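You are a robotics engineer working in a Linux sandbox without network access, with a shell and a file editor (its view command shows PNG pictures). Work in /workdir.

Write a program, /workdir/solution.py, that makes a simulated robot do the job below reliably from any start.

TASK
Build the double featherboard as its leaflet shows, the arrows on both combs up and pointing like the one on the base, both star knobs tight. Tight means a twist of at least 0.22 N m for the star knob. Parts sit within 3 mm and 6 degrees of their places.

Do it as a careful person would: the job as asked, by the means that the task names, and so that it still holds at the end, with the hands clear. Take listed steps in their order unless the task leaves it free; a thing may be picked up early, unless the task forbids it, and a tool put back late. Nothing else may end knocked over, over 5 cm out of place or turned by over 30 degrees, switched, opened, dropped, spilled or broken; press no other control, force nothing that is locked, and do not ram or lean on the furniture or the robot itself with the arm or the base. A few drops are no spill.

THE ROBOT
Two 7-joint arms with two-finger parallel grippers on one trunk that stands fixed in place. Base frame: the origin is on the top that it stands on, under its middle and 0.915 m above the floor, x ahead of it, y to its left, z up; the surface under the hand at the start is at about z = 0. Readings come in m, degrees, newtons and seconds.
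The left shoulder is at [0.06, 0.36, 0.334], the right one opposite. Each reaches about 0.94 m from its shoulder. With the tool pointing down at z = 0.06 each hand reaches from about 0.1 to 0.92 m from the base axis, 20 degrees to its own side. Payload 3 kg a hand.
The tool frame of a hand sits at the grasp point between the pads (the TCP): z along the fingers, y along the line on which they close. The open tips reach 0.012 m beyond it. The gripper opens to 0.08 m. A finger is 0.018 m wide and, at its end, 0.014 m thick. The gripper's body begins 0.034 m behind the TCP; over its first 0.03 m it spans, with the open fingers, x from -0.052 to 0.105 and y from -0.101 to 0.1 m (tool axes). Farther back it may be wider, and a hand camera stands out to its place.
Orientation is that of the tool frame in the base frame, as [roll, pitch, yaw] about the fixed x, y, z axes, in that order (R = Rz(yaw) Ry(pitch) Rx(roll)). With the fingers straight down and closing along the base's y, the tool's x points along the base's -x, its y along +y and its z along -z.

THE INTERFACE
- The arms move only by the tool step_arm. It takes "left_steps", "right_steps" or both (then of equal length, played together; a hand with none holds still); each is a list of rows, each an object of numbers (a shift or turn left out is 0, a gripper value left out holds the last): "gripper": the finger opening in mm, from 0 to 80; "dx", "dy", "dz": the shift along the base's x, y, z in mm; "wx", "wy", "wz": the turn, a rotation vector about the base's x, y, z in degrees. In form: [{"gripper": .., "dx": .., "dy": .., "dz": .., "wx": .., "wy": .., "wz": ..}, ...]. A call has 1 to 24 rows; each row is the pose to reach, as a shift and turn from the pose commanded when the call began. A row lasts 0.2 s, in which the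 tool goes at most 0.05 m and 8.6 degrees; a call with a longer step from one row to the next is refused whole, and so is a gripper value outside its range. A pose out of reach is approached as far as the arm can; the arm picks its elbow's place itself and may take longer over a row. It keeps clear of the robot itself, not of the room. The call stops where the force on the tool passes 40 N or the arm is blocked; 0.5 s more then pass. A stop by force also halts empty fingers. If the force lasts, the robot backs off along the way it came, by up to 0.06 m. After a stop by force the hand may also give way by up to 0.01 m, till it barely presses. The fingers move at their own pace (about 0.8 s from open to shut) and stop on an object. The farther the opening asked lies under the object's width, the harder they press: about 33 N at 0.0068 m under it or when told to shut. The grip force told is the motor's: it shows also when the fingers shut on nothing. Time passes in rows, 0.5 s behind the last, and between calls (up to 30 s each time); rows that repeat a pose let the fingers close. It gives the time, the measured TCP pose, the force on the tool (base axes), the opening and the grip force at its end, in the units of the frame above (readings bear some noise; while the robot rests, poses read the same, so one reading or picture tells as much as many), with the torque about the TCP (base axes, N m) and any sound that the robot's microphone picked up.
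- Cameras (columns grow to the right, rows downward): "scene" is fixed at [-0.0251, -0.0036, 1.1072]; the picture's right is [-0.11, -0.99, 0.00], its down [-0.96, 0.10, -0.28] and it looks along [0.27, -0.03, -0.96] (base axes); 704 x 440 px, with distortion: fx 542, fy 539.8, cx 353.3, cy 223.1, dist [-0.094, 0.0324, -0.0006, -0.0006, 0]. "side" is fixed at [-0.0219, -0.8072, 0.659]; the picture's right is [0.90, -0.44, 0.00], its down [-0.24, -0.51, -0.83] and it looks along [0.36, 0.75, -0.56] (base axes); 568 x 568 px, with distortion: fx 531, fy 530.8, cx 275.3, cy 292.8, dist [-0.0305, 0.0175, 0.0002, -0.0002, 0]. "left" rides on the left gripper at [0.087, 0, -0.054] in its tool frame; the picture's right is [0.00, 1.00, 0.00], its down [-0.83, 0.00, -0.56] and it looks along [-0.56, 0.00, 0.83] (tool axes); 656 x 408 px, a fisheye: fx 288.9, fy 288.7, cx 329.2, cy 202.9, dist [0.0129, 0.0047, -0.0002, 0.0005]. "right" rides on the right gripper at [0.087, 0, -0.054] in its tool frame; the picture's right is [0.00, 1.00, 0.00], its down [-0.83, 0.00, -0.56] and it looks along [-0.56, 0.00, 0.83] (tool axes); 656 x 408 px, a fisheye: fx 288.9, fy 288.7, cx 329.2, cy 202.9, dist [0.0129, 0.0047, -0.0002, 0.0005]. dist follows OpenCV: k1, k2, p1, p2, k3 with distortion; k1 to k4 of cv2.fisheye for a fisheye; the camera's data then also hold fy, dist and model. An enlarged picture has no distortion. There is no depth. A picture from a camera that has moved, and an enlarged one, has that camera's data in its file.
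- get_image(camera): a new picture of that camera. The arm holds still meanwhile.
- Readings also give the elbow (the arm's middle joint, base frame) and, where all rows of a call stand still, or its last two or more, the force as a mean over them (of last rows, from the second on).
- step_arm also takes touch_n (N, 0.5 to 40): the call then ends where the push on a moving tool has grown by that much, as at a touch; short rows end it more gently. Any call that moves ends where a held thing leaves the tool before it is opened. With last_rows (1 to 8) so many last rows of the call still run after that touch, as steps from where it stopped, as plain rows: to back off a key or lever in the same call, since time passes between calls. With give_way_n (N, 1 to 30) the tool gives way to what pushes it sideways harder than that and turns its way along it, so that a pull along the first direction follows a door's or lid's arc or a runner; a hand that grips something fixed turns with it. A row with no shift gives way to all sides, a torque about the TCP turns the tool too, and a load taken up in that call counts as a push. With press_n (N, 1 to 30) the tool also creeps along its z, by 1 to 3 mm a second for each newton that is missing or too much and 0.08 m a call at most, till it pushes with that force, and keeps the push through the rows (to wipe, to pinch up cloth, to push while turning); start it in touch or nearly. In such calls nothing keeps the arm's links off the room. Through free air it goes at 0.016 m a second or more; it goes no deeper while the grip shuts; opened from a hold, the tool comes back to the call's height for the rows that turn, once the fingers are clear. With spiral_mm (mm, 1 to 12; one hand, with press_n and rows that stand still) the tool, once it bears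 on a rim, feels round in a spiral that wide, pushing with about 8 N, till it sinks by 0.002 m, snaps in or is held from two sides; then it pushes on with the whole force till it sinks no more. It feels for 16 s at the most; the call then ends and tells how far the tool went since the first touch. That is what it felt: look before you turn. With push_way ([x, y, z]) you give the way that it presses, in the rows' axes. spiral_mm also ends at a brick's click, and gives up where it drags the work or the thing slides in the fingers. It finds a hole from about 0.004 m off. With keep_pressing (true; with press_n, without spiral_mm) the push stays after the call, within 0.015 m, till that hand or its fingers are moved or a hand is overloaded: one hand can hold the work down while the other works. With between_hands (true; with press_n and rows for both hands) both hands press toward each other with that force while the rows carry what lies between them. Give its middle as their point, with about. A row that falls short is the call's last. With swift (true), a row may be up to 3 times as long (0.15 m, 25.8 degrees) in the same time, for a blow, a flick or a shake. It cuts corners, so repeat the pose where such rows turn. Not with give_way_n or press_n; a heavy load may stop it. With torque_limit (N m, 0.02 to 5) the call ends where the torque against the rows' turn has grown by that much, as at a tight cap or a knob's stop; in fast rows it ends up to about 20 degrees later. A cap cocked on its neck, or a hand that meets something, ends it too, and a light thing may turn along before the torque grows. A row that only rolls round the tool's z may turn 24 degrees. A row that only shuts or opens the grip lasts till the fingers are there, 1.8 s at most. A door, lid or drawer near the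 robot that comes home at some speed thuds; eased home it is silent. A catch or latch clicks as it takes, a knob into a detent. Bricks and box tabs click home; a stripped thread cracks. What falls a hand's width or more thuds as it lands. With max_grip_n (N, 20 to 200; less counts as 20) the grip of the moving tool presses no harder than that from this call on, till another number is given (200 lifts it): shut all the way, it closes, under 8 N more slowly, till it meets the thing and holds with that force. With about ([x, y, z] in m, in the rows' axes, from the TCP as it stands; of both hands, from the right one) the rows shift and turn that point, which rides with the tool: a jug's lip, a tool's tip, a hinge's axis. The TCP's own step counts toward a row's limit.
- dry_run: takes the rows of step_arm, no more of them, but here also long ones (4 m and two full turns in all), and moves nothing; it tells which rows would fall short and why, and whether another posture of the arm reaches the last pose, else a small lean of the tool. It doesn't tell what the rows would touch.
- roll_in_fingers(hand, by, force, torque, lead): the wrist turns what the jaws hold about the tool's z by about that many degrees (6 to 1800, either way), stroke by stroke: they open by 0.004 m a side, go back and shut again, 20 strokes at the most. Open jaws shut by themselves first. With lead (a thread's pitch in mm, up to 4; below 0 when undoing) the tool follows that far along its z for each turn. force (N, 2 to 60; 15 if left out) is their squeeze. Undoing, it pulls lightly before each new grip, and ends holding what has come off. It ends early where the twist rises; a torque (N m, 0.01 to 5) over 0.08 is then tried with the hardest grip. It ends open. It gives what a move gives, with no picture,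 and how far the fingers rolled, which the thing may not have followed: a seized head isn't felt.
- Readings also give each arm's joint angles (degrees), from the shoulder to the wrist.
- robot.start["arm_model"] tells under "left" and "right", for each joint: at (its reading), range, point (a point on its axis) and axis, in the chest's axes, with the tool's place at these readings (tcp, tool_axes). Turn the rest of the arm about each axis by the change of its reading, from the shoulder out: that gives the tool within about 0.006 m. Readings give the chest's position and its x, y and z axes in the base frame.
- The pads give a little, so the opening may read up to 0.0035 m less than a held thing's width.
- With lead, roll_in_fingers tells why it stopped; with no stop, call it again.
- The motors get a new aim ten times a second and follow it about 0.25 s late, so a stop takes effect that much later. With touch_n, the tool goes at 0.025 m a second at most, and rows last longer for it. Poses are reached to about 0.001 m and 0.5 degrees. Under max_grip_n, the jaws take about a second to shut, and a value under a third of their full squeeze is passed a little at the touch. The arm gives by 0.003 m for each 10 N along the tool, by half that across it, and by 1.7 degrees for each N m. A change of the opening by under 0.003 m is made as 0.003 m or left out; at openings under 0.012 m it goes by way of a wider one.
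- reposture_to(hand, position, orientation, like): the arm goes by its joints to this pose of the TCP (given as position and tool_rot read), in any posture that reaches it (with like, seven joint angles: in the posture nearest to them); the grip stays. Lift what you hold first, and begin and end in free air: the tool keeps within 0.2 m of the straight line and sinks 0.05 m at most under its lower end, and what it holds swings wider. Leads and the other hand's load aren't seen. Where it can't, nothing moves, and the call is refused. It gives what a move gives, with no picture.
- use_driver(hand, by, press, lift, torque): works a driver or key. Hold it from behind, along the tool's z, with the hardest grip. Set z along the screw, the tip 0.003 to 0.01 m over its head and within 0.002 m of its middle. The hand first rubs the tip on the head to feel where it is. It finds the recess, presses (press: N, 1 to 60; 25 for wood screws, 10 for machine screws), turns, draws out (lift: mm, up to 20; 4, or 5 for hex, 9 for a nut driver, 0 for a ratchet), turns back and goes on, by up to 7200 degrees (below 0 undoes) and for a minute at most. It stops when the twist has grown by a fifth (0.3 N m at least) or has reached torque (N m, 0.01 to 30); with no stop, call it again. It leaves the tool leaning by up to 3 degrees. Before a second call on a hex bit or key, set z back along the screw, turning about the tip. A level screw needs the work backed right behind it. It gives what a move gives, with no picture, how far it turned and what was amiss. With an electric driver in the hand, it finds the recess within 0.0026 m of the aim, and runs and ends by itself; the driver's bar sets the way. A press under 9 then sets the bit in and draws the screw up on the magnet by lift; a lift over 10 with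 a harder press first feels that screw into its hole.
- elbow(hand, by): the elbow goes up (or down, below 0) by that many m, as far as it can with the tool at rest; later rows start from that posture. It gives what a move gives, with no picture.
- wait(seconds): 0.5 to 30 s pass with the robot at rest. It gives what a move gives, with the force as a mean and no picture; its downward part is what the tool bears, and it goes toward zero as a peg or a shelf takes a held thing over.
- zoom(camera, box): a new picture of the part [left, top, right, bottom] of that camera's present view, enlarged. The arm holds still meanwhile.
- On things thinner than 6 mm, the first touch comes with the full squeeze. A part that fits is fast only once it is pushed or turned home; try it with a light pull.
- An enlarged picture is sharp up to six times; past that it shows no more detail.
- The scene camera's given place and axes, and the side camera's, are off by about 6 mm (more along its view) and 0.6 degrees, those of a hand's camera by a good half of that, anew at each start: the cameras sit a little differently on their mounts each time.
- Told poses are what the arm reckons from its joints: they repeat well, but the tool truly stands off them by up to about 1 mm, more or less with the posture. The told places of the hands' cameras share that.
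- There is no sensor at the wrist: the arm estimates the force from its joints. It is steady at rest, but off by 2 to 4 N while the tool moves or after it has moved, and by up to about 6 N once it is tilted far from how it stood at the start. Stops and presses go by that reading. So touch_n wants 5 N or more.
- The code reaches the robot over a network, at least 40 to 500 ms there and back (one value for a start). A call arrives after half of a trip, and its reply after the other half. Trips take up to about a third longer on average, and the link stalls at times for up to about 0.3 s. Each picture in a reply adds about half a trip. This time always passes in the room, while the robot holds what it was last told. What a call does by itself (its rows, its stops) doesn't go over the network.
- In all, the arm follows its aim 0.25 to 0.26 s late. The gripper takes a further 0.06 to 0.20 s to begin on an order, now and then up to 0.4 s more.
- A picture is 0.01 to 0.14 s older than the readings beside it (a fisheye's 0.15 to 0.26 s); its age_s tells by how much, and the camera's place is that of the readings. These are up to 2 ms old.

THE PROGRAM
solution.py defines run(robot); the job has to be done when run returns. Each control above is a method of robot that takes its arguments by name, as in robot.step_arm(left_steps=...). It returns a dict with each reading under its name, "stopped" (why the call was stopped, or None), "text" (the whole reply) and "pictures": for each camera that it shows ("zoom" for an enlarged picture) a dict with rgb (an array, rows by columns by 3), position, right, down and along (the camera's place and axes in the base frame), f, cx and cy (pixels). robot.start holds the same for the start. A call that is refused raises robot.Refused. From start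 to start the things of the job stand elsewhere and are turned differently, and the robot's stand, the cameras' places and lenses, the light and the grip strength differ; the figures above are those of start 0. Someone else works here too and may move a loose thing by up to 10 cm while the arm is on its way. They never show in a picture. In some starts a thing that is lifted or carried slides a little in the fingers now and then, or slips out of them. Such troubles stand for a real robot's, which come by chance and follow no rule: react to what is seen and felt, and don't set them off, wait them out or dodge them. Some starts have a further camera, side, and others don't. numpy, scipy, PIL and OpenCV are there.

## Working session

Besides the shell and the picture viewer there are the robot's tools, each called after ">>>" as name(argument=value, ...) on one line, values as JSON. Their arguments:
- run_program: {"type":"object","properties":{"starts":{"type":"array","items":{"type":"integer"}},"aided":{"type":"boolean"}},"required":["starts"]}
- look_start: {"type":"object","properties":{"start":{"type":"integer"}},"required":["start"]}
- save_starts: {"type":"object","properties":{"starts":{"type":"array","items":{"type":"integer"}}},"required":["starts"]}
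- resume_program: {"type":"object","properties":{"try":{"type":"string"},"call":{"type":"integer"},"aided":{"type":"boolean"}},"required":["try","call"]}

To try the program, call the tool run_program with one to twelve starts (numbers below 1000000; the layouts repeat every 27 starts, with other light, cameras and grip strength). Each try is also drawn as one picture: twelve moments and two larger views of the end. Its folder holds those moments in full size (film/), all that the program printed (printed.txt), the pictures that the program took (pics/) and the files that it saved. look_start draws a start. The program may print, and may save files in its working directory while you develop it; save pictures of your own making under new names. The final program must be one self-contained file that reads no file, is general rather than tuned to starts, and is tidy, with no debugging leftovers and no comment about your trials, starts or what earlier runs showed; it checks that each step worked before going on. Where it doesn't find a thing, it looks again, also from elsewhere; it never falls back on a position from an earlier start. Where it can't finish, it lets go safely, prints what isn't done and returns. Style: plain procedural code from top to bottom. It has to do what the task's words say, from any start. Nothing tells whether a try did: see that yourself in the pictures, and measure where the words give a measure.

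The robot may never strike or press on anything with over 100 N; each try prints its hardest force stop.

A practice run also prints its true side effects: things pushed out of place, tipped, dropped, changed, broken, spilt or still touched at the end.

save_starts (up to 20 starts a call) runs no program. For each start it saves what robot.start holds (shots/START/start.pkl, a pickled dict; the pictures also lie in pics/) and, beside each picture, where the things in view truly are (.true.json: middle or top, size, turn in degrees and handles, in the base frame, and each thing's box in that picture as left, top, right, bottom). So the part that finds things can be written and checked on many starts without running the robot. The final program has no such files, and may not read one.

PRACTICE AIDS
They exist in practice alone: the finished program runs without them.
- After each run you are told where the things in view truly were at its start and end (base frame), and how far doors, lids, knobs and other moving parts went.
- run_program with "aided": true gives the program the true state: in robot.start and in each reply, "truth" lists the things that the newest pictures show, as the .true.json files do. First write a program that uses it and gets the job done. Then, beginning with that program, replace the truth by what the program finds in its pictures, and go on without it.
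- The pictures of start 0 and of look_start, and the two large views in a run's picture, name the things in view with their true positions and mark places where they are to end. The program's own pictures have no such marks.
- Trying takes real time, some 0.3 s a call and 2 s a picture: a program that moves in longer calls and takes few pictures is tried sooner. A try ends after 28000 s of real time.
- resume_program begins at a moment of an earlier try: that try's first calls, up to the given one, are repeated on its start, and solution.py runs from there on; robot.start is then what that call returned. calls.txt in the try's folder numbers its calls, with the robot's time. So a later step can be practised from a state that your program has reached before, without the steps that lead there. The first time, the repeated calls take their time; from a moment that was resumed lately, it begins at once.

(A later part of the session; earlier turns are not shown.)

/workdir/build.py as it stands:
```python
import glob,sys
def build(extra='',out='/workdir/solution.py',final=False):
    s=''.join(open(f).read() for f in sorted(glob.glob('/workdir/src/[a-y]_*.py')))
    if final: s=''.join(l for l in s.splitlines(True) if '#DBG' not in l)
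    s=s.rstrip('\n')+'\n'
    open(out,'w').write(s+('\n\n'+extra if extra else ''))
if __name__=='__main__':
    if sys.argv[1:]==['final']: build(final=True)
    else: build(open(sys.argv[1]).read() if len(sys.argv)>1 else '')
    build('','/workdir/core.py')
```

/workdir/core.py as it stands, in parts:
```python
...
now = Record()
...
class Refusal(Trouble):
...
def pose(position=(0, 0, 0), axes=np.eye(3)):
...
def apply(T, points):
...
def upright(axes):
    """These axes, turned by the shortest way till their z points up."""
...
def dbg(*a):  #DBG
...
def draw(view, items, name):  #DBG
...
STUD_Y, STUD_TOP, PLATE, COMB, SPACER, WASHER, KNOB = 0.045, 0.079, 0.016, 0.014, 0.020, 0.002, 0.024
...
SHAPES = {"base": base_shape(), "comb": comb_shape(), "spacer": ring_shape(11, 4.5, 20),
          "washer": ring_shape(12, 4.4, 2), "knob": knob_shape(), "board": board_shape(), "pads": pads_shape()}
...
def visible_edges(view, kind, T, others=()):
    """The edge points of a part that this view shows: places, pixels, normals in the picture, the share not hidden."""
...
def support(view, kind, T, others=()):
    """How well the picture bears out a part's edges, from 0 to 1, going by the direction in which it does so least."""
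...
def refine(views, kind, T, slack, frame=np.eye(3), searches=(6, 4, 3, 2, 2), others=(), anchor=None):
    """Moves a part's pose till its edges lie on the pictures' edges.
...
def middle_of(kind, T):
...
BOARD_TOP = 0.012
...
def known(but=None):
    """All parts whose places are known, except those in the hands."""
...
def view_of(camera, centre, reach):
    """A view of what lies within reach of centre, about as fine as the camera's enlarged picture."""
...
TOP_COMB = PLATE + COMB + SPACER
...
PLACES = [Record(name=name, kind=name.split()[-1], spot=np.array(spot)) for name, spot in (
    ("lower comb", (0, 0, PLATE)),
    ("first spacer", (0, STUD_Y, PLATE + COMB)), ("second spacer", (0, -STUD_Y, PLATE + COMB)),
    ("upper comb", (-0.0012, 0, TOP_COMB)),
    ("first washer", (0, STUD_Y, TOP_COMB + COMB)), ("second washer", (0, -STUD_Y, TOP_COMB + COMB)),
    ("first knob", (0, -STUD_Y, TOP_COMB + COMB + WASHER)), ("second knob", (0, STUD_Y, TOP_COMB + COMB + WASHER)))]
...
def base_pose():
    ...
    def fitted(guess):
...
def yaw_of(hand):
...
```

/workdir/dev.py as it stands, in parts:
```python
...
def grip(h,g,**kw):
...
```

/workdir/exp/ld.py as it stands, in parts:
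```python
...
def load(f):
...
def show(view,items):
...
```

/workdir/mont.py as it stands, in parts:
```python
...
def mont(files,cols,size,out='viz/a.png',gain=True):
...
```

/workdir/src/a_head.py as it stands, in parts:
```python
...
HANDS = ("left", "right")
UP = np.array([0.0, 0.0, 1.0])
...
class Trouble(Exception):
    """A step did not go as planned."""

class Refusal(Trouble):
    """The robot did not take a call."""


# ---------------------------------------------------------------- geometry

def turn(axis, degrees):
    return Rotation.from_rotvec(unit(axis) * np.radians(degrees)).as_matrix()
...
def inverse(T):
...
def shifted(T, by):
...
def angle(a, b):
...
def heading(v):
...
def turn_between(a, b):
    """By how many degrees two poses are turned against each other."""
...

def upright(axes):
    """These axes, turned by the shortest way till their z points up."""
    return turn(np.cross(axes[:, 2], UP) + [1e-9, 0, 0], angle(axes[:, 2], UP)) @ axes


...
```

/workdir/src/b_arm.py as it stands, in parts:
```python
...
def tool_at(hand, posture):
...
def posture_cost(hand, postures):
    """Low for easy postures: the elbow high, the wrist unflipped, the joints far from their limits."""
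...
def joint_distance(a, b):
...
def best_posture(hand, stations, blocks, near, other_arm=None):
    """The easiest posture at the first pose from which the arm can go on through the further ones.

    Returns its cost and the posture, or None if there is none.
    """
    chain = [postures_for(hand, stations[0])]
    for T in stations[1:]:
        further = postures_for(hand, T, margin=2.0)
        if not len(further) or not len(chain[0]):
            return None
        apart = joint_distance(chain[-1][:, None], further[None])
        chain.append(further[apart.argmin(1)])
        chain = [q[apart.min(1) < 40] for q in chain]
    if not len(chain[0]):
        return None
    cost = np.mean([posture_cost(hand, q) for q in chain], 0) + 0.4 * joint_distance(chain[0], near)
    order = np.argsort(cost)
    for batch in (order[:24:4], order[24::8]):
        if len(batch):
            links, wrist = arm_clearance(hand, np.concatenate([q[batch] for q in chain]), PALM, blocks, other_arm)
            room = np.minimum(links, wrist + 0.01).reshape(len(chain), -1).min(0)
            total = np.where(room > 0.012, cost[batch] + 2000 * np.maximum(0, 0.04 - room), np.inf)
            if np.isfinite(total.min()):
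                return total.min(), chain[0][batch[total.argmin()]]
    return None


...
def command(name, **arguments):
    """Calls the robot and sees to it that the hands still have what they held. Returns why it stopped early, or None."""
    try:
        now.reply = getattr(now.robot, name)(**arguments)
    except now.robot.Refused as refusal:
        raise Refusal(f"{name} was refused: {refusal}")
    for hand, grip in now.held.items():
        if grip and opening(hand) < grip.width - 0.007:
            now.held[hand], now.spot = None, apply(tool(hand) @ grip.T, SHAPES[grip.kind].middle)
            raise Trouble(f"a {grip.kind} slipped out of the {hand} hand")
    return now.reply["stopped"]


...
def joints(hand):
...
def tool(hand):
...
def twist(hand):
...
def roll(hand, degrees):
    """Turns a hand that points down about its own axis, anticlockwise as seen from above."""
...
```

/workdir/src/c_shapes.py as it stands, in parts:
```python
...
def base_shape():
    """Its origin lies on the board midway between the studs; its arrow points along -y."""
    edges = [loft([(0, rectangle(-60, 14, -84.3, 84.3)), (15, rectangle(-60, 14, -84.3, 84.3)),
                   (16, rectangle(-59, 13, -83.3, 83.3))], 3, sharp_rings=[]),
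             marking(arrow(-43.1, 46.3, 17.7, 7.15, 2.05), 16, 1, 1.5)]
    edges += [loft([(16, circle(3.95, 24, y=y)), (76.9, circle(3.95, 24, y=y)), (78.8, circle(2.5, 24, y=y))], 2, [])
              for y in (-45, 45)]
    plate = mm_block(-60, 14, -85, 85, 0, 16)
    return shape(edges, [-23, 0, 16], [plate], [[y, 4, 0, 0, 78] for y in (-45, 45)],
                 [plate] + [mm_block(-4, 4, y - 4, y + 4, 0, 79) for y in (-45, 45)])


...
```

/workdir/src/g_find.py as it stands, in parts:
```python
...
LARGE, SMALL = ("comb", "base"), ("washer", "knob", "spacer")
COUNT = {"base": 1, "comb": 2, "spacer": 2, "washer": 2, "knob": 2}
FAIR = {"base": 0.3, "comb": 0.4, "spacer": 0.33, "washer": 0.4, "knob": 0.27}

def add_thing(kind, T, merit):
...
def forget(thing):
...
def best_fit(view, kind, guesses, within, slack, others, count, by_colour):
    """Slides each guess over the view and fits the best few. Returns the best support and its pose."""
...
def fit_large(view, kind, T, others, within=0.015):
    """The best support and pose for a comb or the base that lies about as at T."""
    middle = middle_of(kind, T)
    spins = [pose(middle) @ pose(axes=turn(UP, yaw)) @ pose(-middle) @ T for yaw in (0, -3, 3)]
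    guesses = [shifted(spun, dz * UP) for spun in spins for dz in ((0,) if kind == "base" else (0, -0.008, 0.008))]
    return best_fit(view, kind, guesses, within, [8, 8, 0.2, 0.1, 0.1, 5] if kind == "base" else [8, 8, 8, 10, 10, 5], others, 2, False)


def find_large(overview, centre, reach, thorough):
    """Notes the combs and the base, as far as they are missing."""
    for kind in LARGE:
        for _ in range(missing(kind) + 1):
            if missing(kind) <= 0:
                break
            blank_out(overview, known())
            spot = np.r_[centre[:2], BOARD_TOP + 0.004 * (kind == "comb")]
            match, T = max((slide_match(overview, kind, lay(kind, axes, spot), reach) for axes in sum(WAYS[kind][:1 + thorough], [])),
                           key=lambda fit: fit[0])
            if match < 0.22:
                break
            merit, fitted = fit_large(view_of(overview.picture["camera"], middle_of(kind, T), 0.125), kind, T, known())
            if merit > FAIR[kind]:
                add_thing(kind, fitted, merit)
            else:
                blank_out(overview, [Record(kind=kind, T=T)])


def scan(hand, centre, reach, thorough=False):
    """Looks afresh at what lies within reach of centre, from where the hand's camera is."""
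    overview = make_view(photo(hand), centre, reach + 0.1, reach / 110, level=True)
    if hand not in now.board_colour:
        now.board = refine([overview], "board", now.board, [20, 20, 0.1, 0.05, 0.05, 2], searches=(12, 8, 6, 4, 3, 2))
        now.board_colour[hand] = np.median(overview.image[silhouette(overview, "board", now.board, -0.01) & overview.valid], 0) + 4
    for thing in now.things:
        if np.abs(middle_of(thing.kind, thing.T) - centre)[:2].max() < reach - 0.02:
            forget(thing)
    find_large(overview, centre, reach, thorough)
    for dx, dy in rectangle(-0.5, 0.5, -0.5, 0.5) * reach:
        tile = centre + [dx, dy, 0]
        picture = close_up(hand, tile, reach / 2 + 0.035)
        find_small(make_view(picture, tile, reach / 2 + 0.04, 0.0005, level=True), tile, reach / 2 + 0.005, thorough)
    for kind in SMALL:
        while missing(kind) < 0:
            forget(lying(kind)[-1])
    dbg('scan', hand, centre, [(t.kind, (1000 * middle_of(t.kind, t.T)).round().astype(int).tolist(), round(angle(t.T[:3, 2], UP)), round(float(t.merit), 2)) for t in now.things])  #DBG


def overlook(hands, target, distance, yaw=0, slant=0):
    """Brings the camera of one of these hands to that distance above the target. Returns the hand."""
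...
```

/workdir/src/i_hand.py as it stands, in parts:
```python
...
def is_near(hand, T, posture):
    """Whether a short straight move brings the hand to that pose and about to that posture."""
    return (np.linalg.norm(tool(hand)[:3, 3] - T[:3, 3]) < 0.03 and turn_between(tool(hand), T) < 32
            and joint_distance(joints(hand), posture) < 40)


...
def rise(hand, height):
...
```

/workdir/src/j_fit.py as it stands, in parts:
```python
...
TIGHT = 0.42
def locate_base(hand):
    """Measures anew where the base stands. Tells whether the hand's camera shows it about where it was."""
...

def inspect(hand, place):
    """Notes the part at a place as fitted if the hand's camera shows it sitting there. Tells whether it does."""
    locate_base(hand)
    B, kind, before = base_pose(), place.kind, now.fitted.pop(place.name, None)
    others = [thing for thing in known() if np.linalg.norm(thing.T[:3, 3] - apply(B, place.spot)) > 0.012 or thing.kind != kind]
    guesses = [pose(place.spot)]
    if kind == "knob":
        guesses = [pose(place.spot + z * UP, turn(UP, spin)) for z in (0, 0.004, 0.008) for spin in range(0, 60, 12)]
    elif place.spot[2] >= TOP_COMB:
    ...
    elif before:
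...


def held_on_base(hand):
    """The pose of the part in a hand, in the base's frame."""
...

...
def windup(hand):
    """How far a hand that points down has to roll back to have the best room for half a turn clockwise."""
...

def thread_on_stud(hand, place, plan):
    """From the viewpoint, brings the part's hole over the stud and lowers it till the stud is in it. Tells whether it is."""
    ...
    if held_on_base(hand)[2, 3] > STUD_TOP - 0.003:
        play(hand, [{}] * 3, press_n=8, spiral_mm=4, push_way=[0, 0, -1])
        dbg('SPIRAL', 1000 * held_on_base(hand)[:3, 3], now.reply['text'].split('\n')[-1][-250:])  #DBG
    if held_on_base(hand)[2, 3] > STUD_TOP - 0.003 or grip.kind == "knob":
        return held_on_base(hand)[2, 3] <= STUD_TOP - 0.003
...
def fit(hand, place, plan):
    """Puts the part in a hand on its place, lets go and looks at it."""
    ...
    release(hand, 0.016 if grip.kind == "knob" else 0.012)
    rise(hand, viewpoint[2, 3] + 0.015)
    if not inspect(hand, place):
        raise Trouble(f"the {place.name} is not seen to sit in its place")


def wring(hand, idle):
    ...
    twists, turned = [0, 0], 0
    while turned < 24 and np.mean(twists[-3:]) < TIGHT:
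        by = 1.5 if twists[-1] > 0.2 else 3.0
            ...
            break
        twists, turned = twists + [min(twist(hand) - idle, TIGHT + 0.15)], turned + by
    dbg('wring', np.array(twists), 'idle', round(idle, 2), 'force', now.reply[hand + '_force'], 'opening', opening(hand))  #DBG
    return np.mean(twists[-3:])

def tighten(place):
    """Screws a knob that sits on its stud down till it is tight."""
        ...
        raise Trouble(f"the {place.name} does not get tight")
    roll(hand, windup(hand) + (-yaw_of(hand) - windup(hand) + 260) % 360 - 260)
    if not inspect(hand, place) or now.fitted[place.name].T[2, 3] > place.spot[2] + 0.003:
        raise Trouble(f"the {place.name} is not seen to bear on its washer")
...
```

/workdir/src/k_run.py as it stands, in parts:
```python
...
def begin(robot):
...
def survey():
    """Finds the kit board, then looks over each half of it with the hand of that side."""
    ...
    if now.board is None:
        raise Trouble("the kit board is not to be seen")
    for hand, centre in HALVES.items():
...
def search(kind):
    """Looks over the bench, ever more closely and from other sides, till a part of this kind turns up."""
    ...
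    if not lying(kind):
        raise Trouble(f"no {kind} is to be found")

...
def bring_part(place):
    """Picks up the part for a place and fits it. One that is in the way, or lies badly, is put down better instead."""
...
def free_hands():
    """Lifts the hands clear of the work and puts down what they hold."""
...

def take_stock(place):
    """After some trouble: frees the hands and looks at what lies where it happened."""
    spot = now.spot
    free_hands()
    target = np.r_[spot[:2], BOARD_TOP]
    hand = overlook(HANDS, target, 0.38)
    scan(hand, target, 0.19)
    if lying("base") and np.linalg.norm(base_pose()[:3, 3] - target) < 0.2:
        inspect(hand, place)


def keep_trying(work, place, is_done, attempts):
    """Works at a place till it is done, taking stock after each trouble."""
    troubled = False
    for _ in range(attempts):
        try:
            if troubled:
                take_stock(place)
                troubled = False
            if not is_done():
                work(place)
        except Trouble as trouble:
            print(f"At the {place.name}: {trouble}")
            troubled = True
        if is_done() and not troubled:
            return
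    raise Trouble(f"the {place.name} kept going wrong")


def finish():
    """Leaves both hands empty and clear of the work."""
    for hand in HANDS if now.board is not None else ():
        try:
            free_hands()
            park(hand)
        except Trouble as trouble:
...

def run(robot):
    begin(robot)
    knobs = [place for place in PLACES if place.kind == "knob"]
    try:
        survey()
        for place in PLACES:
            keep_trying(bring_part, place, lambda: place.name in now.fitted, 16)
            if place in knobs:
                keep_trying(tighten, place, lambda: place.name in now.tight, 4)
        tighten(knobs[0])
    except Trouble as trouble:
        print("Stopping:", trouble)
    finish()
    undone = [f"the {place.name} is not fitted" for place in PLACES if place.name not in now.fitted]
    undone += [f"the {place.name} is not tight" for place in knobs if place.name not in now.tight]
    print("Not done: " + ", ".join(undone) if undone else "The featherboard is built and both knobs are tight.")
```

View /workdir/viz/a.png

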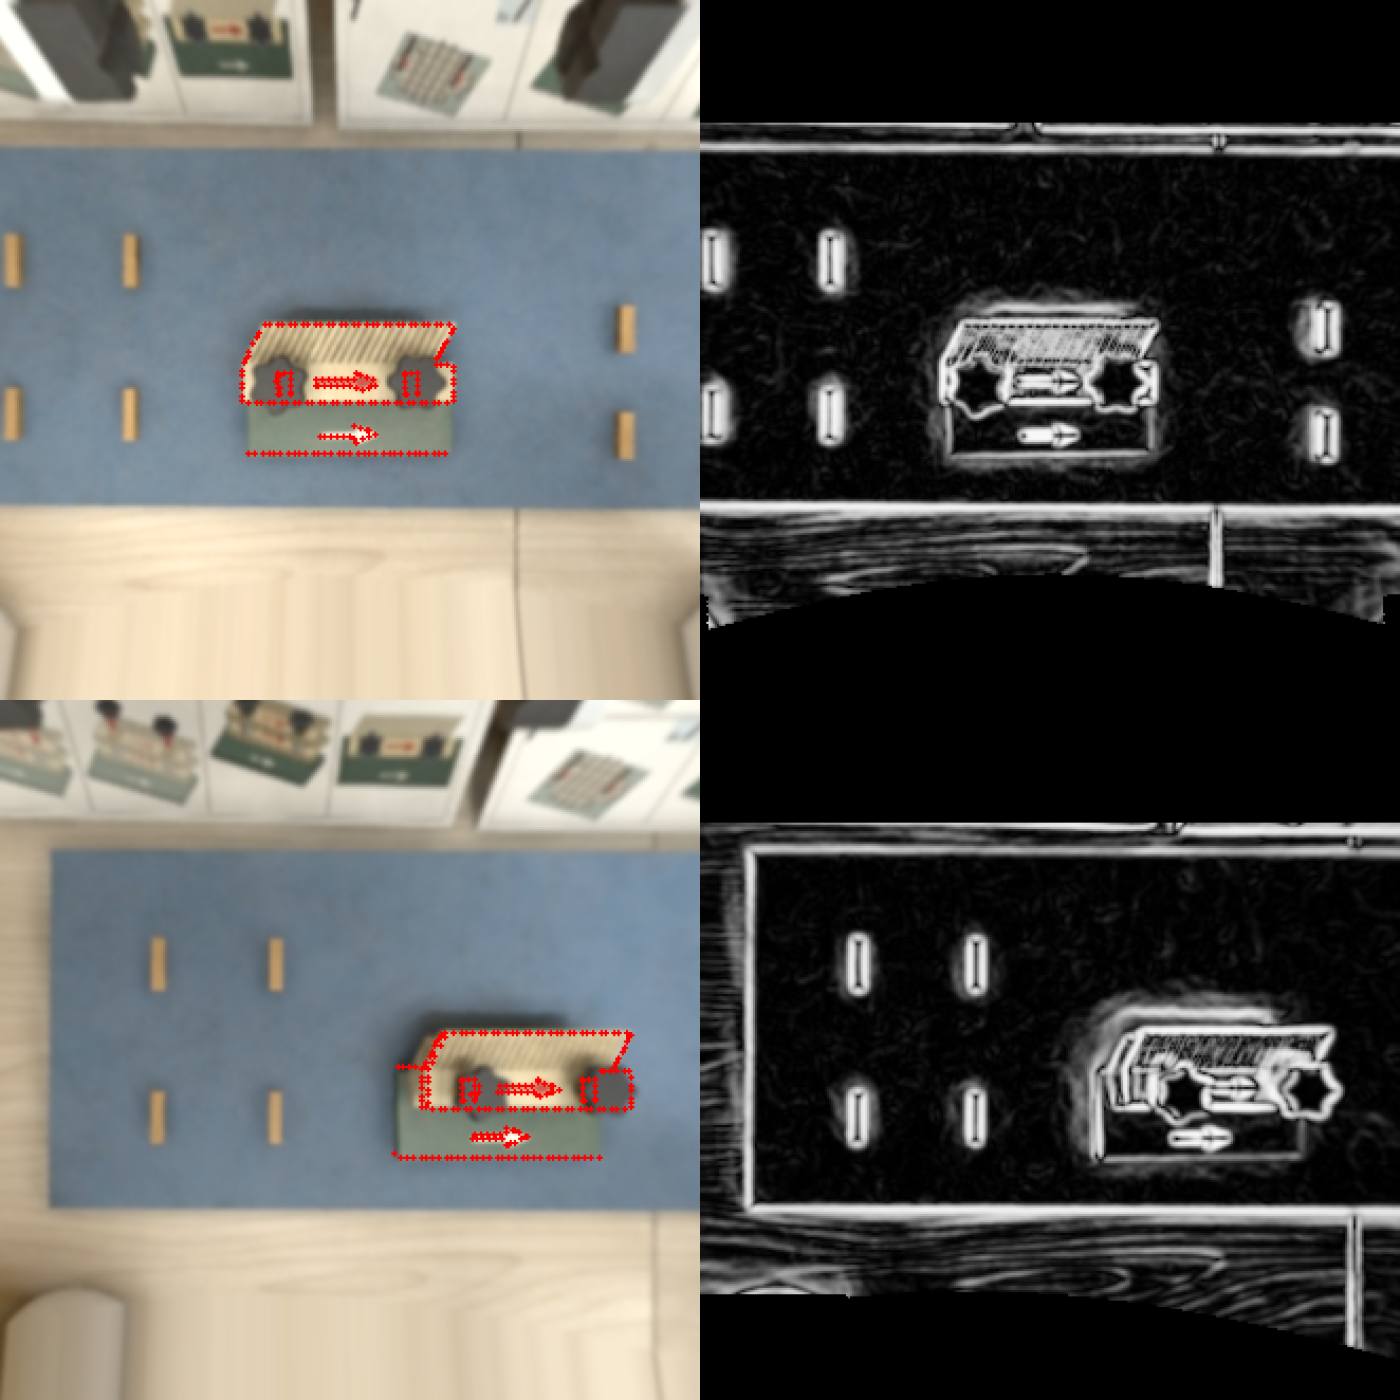

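```bash
cd /workdir; sed -i 's/plate = mm_block(-60, 14, -85, 85, 0, 16)/plate = mm_block(-60, 14, -84.3, 84.3, 0, 16)/' src/c_shapes.py; python3 build.py; cd exp; cat > b1.py <<'EOF'
from ld import *
ims=[]
for f in sorted(glob.glob('/workdir/runs/021_start27/v*_base.pkl')):
    d=load(f); v=d['view']; kind,T,others=d['items'][0]
    for p in PLACES:
        if p.name in now.fitted and p.kind=='comb': now.fitted[p.name].T=pose(p.spot)
    T0=pose([T[0,3],T[1,3],0.012],upright(T[:3,:3]))
    out=[]
    for sl in ([8,8,0.2,0.1,0.1,5],[8,8,1,0.3,0.3,5]):
        F=refine([v],'base',T0,sl,searches=(6,4,3,2,2,2),others=others)
        tips=apply(F,[[0,0.045,0.079],[0,-0.045,0.079]])*1000-[310,0,91]
        out.append(f"{tips[0]-[0,45,0]}{tips[1]+[0,45,0]} {support(v,'base',F,others):.2f}")
    cam=d['picture']['camera']
    print(f[-18:-9],cam[0],f"{round(yaw_of(cam)):4d}",len(visible_edges(v,'base',T0,others)[0]),' | '.join(out).replace('  ',' '))
    if any(k in f for k in('v004','v013','v040','v054')): ims.append(show(v,[('base',F,others)]))
import os; os.chdir('/workdir'); import mont; mont.mont(ims,2,780,gain=False)
EOF
python3 b1.py
```

```text
7/v004_92 r   90 307 [ 0.72 -1.02 0.01][ 0.95 -1.02 0.01] 0.48 | [ 0.48 -0.82 -0.13][ 0.42 -0.82 -0.19] 0.50
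/v006_106 r -270 136 [ 0.35 -1.27 -0.03][-0.3 -1.27 -0.03] 0.43 | [-0.04 -0.79 -0.26][-0.53 -0.79 -0.26] 0.47
/v008_111 r   90 140 [ 0.25 -0.78 -0.04][-0.24 -0.78 -0.04] 0.52 | [ 0.08 -0.51 -0.14][-0.38 -0.51 -0.19] 0.55
/v010_116 r   90 371 [ 0.66 -0.96 -0.01][ 0.12 -0.96 -0.03] 0.46 | [ 0.46 -0.8 -0.24][ 0.01 -0.79 -0.44] 0.47
/v013_136 r    0 280 [-0.02 -0.06 -0.04][-0.05 -0.06 -0.04] 0.47 | [ 0.16 -0.17 -0.56][-0.03 -0.17 -0.55] 0.48
/v015_152 r    0 271 [ 0.01 0.23 -0.02][-0.02 0.23 -0.03] 0.44 | [ 0.1  0.12 -0.51][-0.07 0.12 -0.52] 0.44
/v018_178 l    0 255 [-0.12 0.32 0. ][-0.61 0.32 0.02] 0.52 | [-0.1  0.34 0.03][-0.81 0.34 0.24] 0.54
/v020_194 l    0 253 [-0.57 -0.1 -0.01][-0.85 -0.1  0.01] 0.50 | [-0.52 -0.05 -0.11][-0.94 -0.05 0.04] 0.51
/v024_247 r   90 196 [ 0.65 -0.8 -0. ][ 0.38 -0.8 -0.01] 0.37 | [ 0.49 -0.55 -0.27][ 0.02 -0.55 -0.3 ] 0.37
/v026_259 r -270 55 [ 0.6 -1.42 -0.01][ 0.06 -1.42 -0.03] 0.48 | [ 0.48 -1.24 -0.24][-0.  -1.24 -0.33] 0.52
/v028_263 r -270 230 [ 0.37 -0.62 0. ][-0.03 -0.62 -0.02] 0.55 | [ 0.25 -0.67 -0.01][-0.06 -0.67 -0.17] 0.56
/v031_291 l  -90 165 [-0.52 0.17 -0.03][-0.99 0.17 -0.03] 0.66 | [-0.57 -0.2 -0.39][-1.04 -0.2 -0.41] 0.73
/v033_296 l  -90 169 [-0.65 -0.12 -0.02][-0.97 -0.12 -0.02] 0.68 | [-0.63 -0.4 -0.33][-0.96 -0.4 -0.38] 0.73
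/v035_305 l  -90 163 [-0.83 0.4 -0.03][-1.17 0.4 -0.02] 0.68 | [-0.88 0.  -0.43][-1.23 0.  -0.45] 0.72
/v037_319 l  -90 192 [-0.59 0.02 -0.06][-0.95 0.02 -0.06] 0.54 | [-0.66 -0.43 -0.71][-1.02 -0.43 -0.87] 0.71
/v040_341 r   90 156 [-0.36 -1.31 -0.03][-0.93 -1.31 -0.04] 0.69 | [-0.49 -0.9 -0.46][-0.97 -0.9 -0.52] 0.72
/v042_371 r   89 165 [ 0.45 -1.86 -0.02][ 1.19 -1.85 -0.04] 0.73 | [ 0.41 -1.68 -0.24][ 1.17 -1.68 -0.35] 0.76
/v045_392 r    0 203 [ 0.81 -1.59 -0.03][ 1.54 -1.59 -0.03] 0.44 | [ 0.93 -1.58 -0.56][ 1.43 -1.57 -0.55] 0.44
/v047_412 r    5 195 [ 0.8 -2.46 -0.02][ 1.57 -2.46 -0.02] 0.42 | [ 0.95 -2.28 -0.46][ 1.43 -2.28 -0.43] 0.41
/v049_416 r    0 179 [ 0.66 -2.41 -0.03][ 1.42 -2.41 -0.03] 0.48 | [ 0.77 -2.31 -0.62][ 1.32 -2.31 -0.56] 0.47
/v051_591 r    0 181 [ 1.32 -2.26 -0.02][ 2.13 -2.26 -0.03] 0.48 | [ 1.35 -2.14 -0.5 ][ 2.15 -2.13 -0.46] 0.49
/v054_617 l    0 181 [ 0.19 -1.74 0.03][ 1.64 -1.73 0.01] 0.54 | [ 0.11 -1.84 0.28][ 1.54 -1.83 0.15] 0.56
/v056_640 l -186 40 [ 14.03 -15.07  0. ][ 11.53 -15.03  0. ] 0.14 | [ 14.02 -15.08  0.03][ 11.48 -15.04  0.02] 0.14
```

View /workdir/viz/a.png

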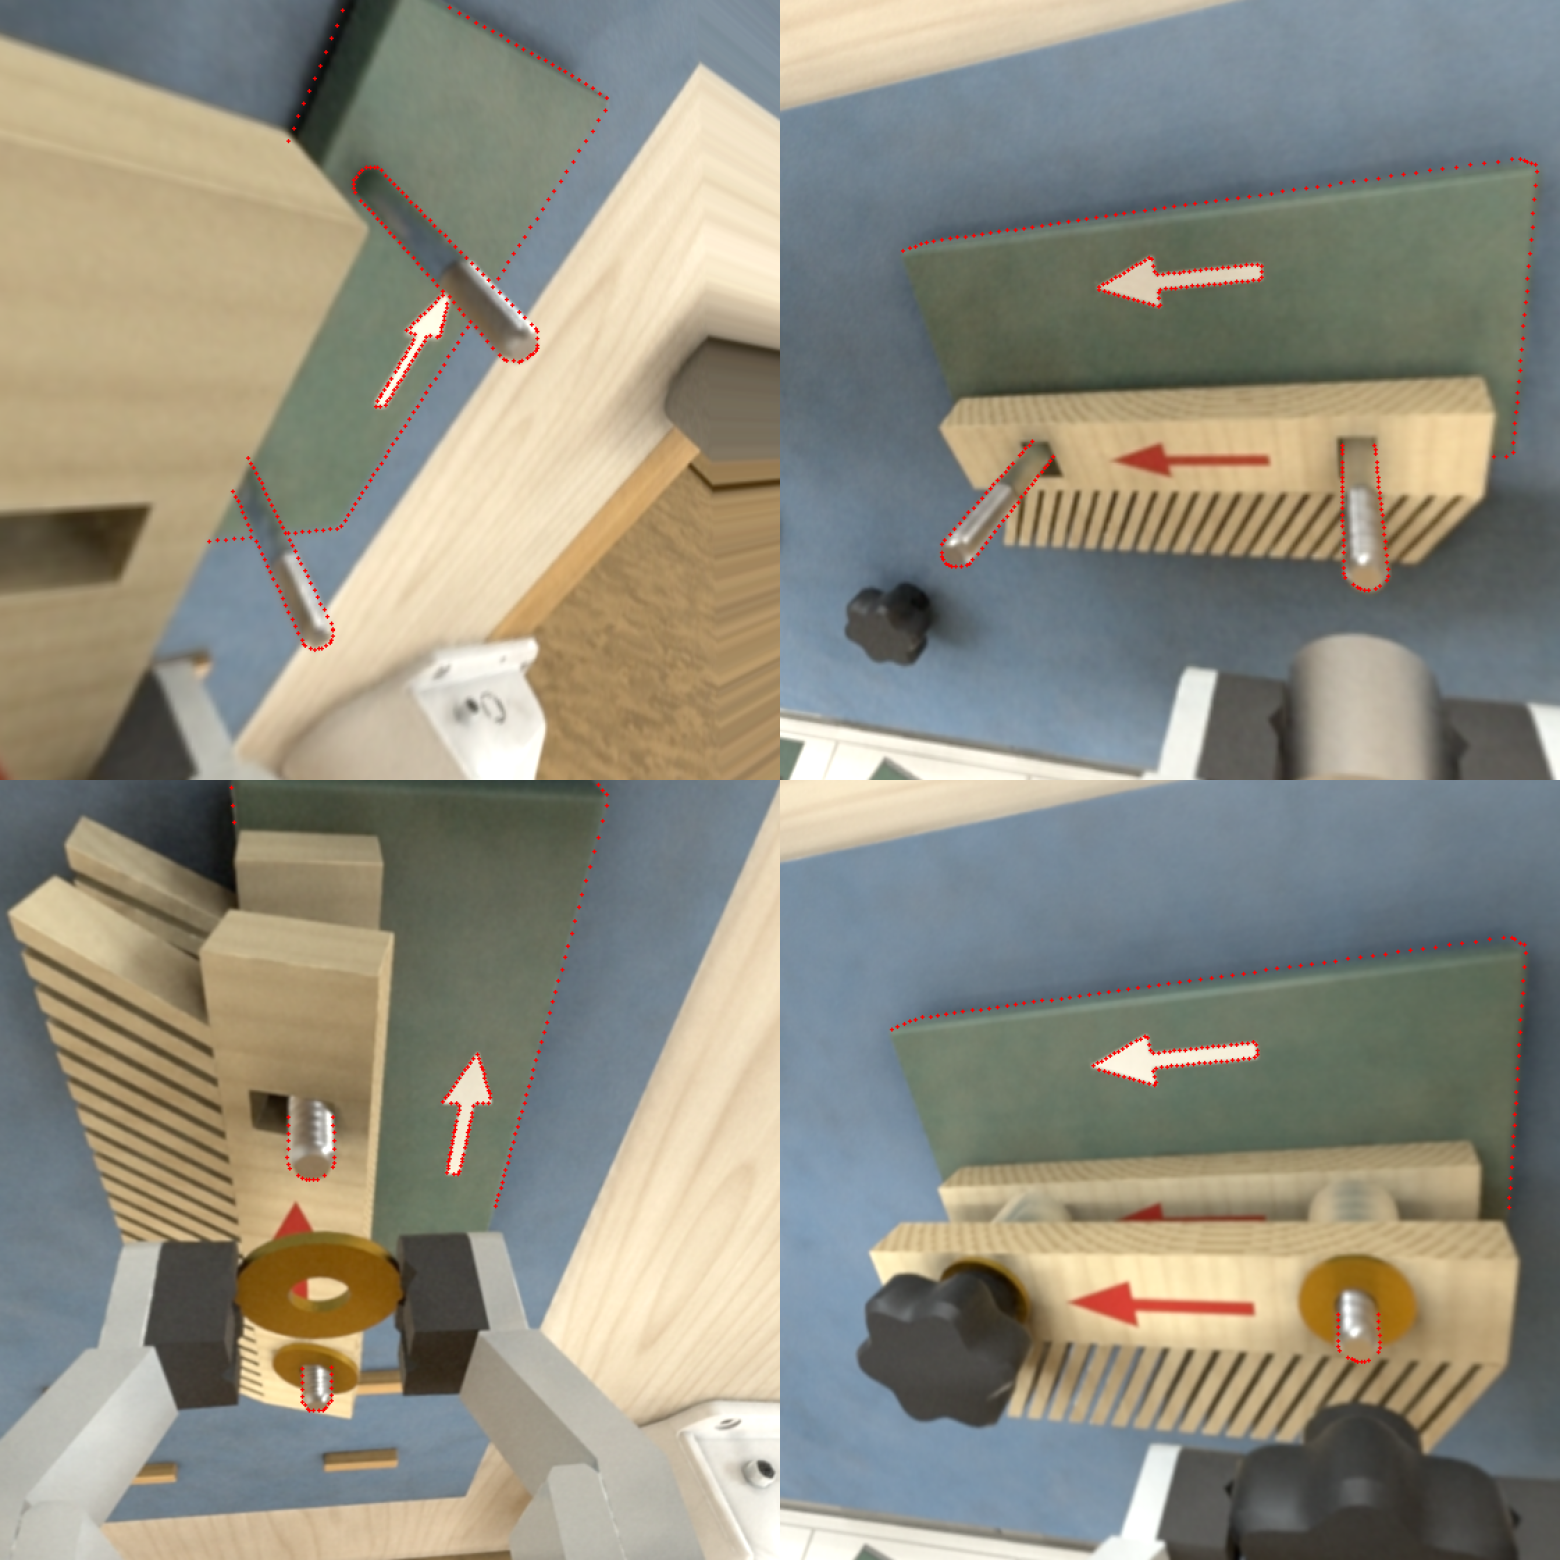

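```bash
cd /workdir; cat > exp/sub.py <<'EOF'
def sub(f,a,b,n=1):
    f='/workdir/src/'+f
    s=open(f).read(); assert s.count(a)>=1,(f,a); assert n!=1 or s.count(a)==1,(f,a,s.count(a)); open(f,'w').write(s.replace(a,b))
def between(f,a,b,new):
    f='/workdir/src/'+f
    s=open(f).read(); assert s.count(a)==1,(f,a,s.count(a)); i=s.index(a); j=s.index(b,i) if b else len(s); open(f,'w').write(s[:i]+new+s[j:])
EOF
cd exp; python3 - <<'EOF'
from sub import *
sub('a_head.py','''class Refusal(Trouble):
    """The robot did not take a call."""
''','''class Refusal(Trouble):
    """The robot did not take a call."""


class DeadEnd(Exception):
    """The job cannot be finished."""
''')
sub('b_arm.py','''    cost = np.mean([posture_cost(hand, q) for q in chain], 0) + 0.4 * joint_distance(chain[0], near)''',
'''    reluctance = 2.0 if is_close(tool_at(hand, near), stations[0]) else 0.4
    cost = np.mean([posture_cost(hand, q) for q in chain], 0) + reluctance * joint_distance(chain[0], near)''')
sub('a_head.py','''def upright(axes):''','''def is_close(a, b):
    return np.linalg.norm(a[:3, 3] - b[:3, 3]) < 0.03 and turn_between(a, b) < 32


def upright(axes):''')
sub('i_hand.py','''    return (np.linalg.norm(tool(hand)[:3, 3] - T[:3, 3]) < 0.03 and turn_between(tool(hand), T) < 32
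            and joint_distance(joints(hand), posture) < 40)''','''    return is_close(tool(hand), T) and joint_distance(joints(hand), posture) < 40''')
sub('b_arm.py','''        raise Refusal(f"{name} was refused: {refusal}")
''','''        raise Refusal(f"{name} was refused: {refusal}")
    if now.reply['time_s'] > 2000: raise SystemExit('too long')  #DBG
    if now.reply['stopped'] and 'as much as was asked' not in now.reply['stopped']: dbg('STOP', name, now.reply['stopped'][:150])  #DBG
''')
sub('g_find.py','FAIR = {"base": 0.3,','FAIR = {"base": 0.25,')
sub('g_find.py','''    middle = middle_of(kind, T)
    spins = [pose(middle) @ pose(axes=turn(UP, yaw)) @ pose(-middle) @ T for yaw in (0, -3, 3)]
    guesses = [shifted(spun, dz * UP) for spun in spins for dz in ((0,) if kind == "base" else (0, -0.008, 0.008))]
    return best_fit(view, kind, guesses, within, [8, 8, 0.2, 0.1, 0.1, 5] if kind == "base" else [8, 8, 8, 10, 10, 5], others, 2, False)
''','''    heights, slack = (0, -0.008, 0.008), [8, 8, 8, 10, 10, 5]
    if kind == "base":
        T, heights, slack = pose(np.r_[T[:2, 3], BOARD_TOP], upright(T[:3, :3])), (0,), [8, 8, 0.7, 0.2, 0.2, 5]
    middle = middle_of(kind, T)
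    spins = [pose(middle) @ pose(axes=turn(UP, yaw)) @ pose(-middle) @ T for yaw in (0, -3, 3)]
    return best_fit(view, kind, [shifted(spun, dz * UP) for spun in spins for dz in heights], within, slack, others, 2, False)


def confirm_large(camera, kind, T):
    """Notes a comb or the base if an enlarged picture shows it about at T. Tells whether it does."""
    merit, T = fit_large(view_of(camera, middle_of(kind, T), 0.125), kind, T, known())
    if merit > FAIR[kind]:
        add_thing(kind, T, merit)
    return merit > FAIR[kind]
''')
sub('g_find.py','''            merit, fitted = fit_large(view_of(overview.picture["camera"], middle_of(kind, T), 0.125), kind, T, known())
            if merit > FAIR[kind]:
                add_thing(kind, fitted, merit)
            else:
''','''            if not confirm_large(overview.picture["camera"], kind, T):
''')
sub('g_find.py','''    for thing in now.things:
        if np.abs(middle_of(thing.kind, thing.T) - centre)[:2].max() < reach - 0.02:
            forget(thing)
''','''    earlier = [thing for thing in now.things if np.abs(middle_of(thing.kind, thing.T) - centre)[:2].max() < reach - 0.02]
    for thing in earlier:
        forget(thing)
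    for thing in earlier:
        if thing.kind in LARGE:
            confirm_large(hand, thing.kind, thing.T)
''')
between('j_fit.py','def inspect(hand, place):','def held_on_base','''def sittings(place):
    """The poses in which a part may sit at its place. A comb that is not yet clamped droops on its feathers' side."""
    if place.kind == "knob":
        return [pose(place.spot + z * UP, turn(UP, spin)) for z in (0, 0.004, 0.008) for spin in range(0, 60, 12)]
    pivot = np.array([0.011, 0, TOP_COMB] if place.spot[2] >= TOP_COMB else [0.014, 0, PLATE])
    return [pose(pivot, turn([0, 1, 0], droop)) @ pose(place.spot - pivot) for droop in (0, 6, 12, 17)]


def inspect(hand, place):
    """Notes the part at a place as fitted if the hand's camera shows it sitting there. Tells whether it does.

    One that is on its stud but sits badly is noted as a loose part, to be taken off again.
    """
    locate_base(hand)
    B, kind, guesses = base_pose(), place.kind, sittings(place)
    middle = middle_of(kind, B @ guesses[0])
    others = [thing for thing in known() if thing.kind != kind or np.linalg.norm(middle_of(kind, thing.T) - middle) > 0.014]
    view = view_of(hand, middle, SHAPES[kind].radius + 0.015)
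    slack = {"comb": [5, 2, 1, 1, 4, 4], "knob": [0.7, 0.7, 4, 1, 1, 12]}.get(kind, [1.5, 1.5, 1, 3, 3, 1])
    fits = [refine([view], kind, B @ T, slack, B[:3, :3], searches=(12, 8, 5, 3, 2, 2), others=others) for T in guesses]
    merit, T = max(((support(view, kind, T, others), inverse(B) @ T) for T in fits), key=lambda fit: fit[0])
    off = T[:3, 3] - place.spot
    sits = merit > FAIR[kind] - 0.1 and np.hypot(*off[:2]) < 0.004 and -0.003 < off[2] < (0.011 if kind == "knob" else 0.006)
    if kind == "comb":
        sits &= abs(T[0, 3]) < 0.0025 and abs(heading(T[:3, 0])) < 3.5
    dbg('inspect', hand, place.name, f'{merit:.2f}', sits, 'off', 1000 * off, 'tilt', round(angle(T[:3, 2], UP), 1), 'yaw', round(heading(T[:3, 0]), 1)); draw(view, [(kind, B @ T, others)], 'inspect')  #DBG
    if sits or merit > FAIR[kind]:
        now.things = [thing for thing in now.things if any(thing is kept for kept in others)]
    if sits:
        now.fitted[place.name] = Record(kind=kind, T=T if kind == "knob" else pose(place.spot))
    elif merit > FAIR[kind] and place.name not in now.fitted:
        add_thing(kind, B @ T, 2.0)
    return sits


''')
sub('j_fit.py','''def thread_on_stud(hand''','''def face_base(hand):
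    """Rolls a hand that points down till its camera is on the robot's side, where the combs do not hide the base."""
    roll(hand, windup(hand) + (-yaw_of(hand) - windup(hand) + 260) % 360 - 260)


def thread_on_stud(hand''')
sub('j_fit.py','''    rise(hand, viewpoint[2, 3] + 0.015)
''','''    rise(hand, viewpoint[2, 3] + 0.015)
    if grip.kind == "knob":
        face_base(hand)
''')
sub('j_fit.py','''    roll(hand, windup(hand) + (-yaw_of(hand) - windup(hand) + 260) % 360 - 260)
    if not inspect''','''    face_base(hand)
    if not inspect''')
sub('j_fit.py','''press_n=8, spiral_mm=4,''','''press_n=8, spiral_mm=3,''')
sub('j_fit.py','''now.reply['text'].split('\\n')[-1][-250:])''','''[l for l in now.reply['text'].split('\\n') if not l.startswith(('left_', 'right_', 'chest', 'time'))], now.reply[hand + '_force'])''')
sub('j_fit.py','''    while turned < 24 and np.mean(twists[-3:]) < TIGHT:''','''    while turned < 24 and min(twists[-2:]) < TIGHT:''')
sub('j_fit.py','''twists + [min(twist(hand) - idle, TIGHT + 0.15)], turned + by''','''twists + [twist(hand) - idle], turned + by''')
sub('j_fit.py','''    return np.mean(twists[-3:])''','''    return min(twists[-2:])''')
sub('k_run.py','raise Trouble("the kit board is not to be seen")','raise DeadEnd("the kit board is not to be seen")')
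sub('k_run.py','raise Trouble(f"no {kind} is to be found")','raise DeadEnd(f"no {kind} is to be found")')
between('k_run.py','def take_stock(place):','def finish','''def take_stock(place):
    """After some trouble: frees the hands and looks at what lies where it happened."""
    target = np.r_[now.spot[:2], BOARD_TOP]
    free_hands()
    scan(overlook(HANDS, target, 0.38), target, 0.19)
    search("base")
    if np.linalg.norm(base_pose()[:3, 3] - target) < 0.2:
        inspect(overlook(HANDS, apply(base_pose(), place.spot), 0.24, slant=25), place)


def is_done(place):
    return place.name in (now.tight if place.kind == "knob" else now.fitted)


def work_at(place):
    """Works at a place till it is done, taking stock after each trouble."""
    troubled = False
    for _ in range(24):
        try:
            if troubled:
                take_stock(place)
            elif place.name in now.fitted:
                tighten(place)
            else:
                bring_part(place)
            troubled = False
        except Trouble as trouble:
            print(f"At the {place.name}: {trouble}")
            troubled = True
        if is_done(place) and not troubled:
            return
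    raise DeadEnd(f"the {place.name} kept going wrong")


''')
between('k_run.py','def run(robot):',None,'''def run(robot):
    begin(robot)
    knobs = [place for place in PLACES if place.kind == "knob"]
    try:
        survey()
        for place in PLACES:
            work_at(place)
        # Tightening the second knob may have eased the first.
        work_at(knobs[0])
    except (Trouble, DeadEnd) as reason:
        print("Stopping:", reason)
    finish()
    undone = [f"the {place.name} is not fitted" for place in PLACES if place.name not in now.fitted]
    undone += [f"the {place.name} is not tight" for place in knobs if place.name not in now.tight]
    print("Not done: " + ", ".join(undone) if undone else "The featherboard is built and both knobs are tight.")
''')
EOF
cd ..; python3 build.py; python3 -c "import core"
```

```text
(no output)
```

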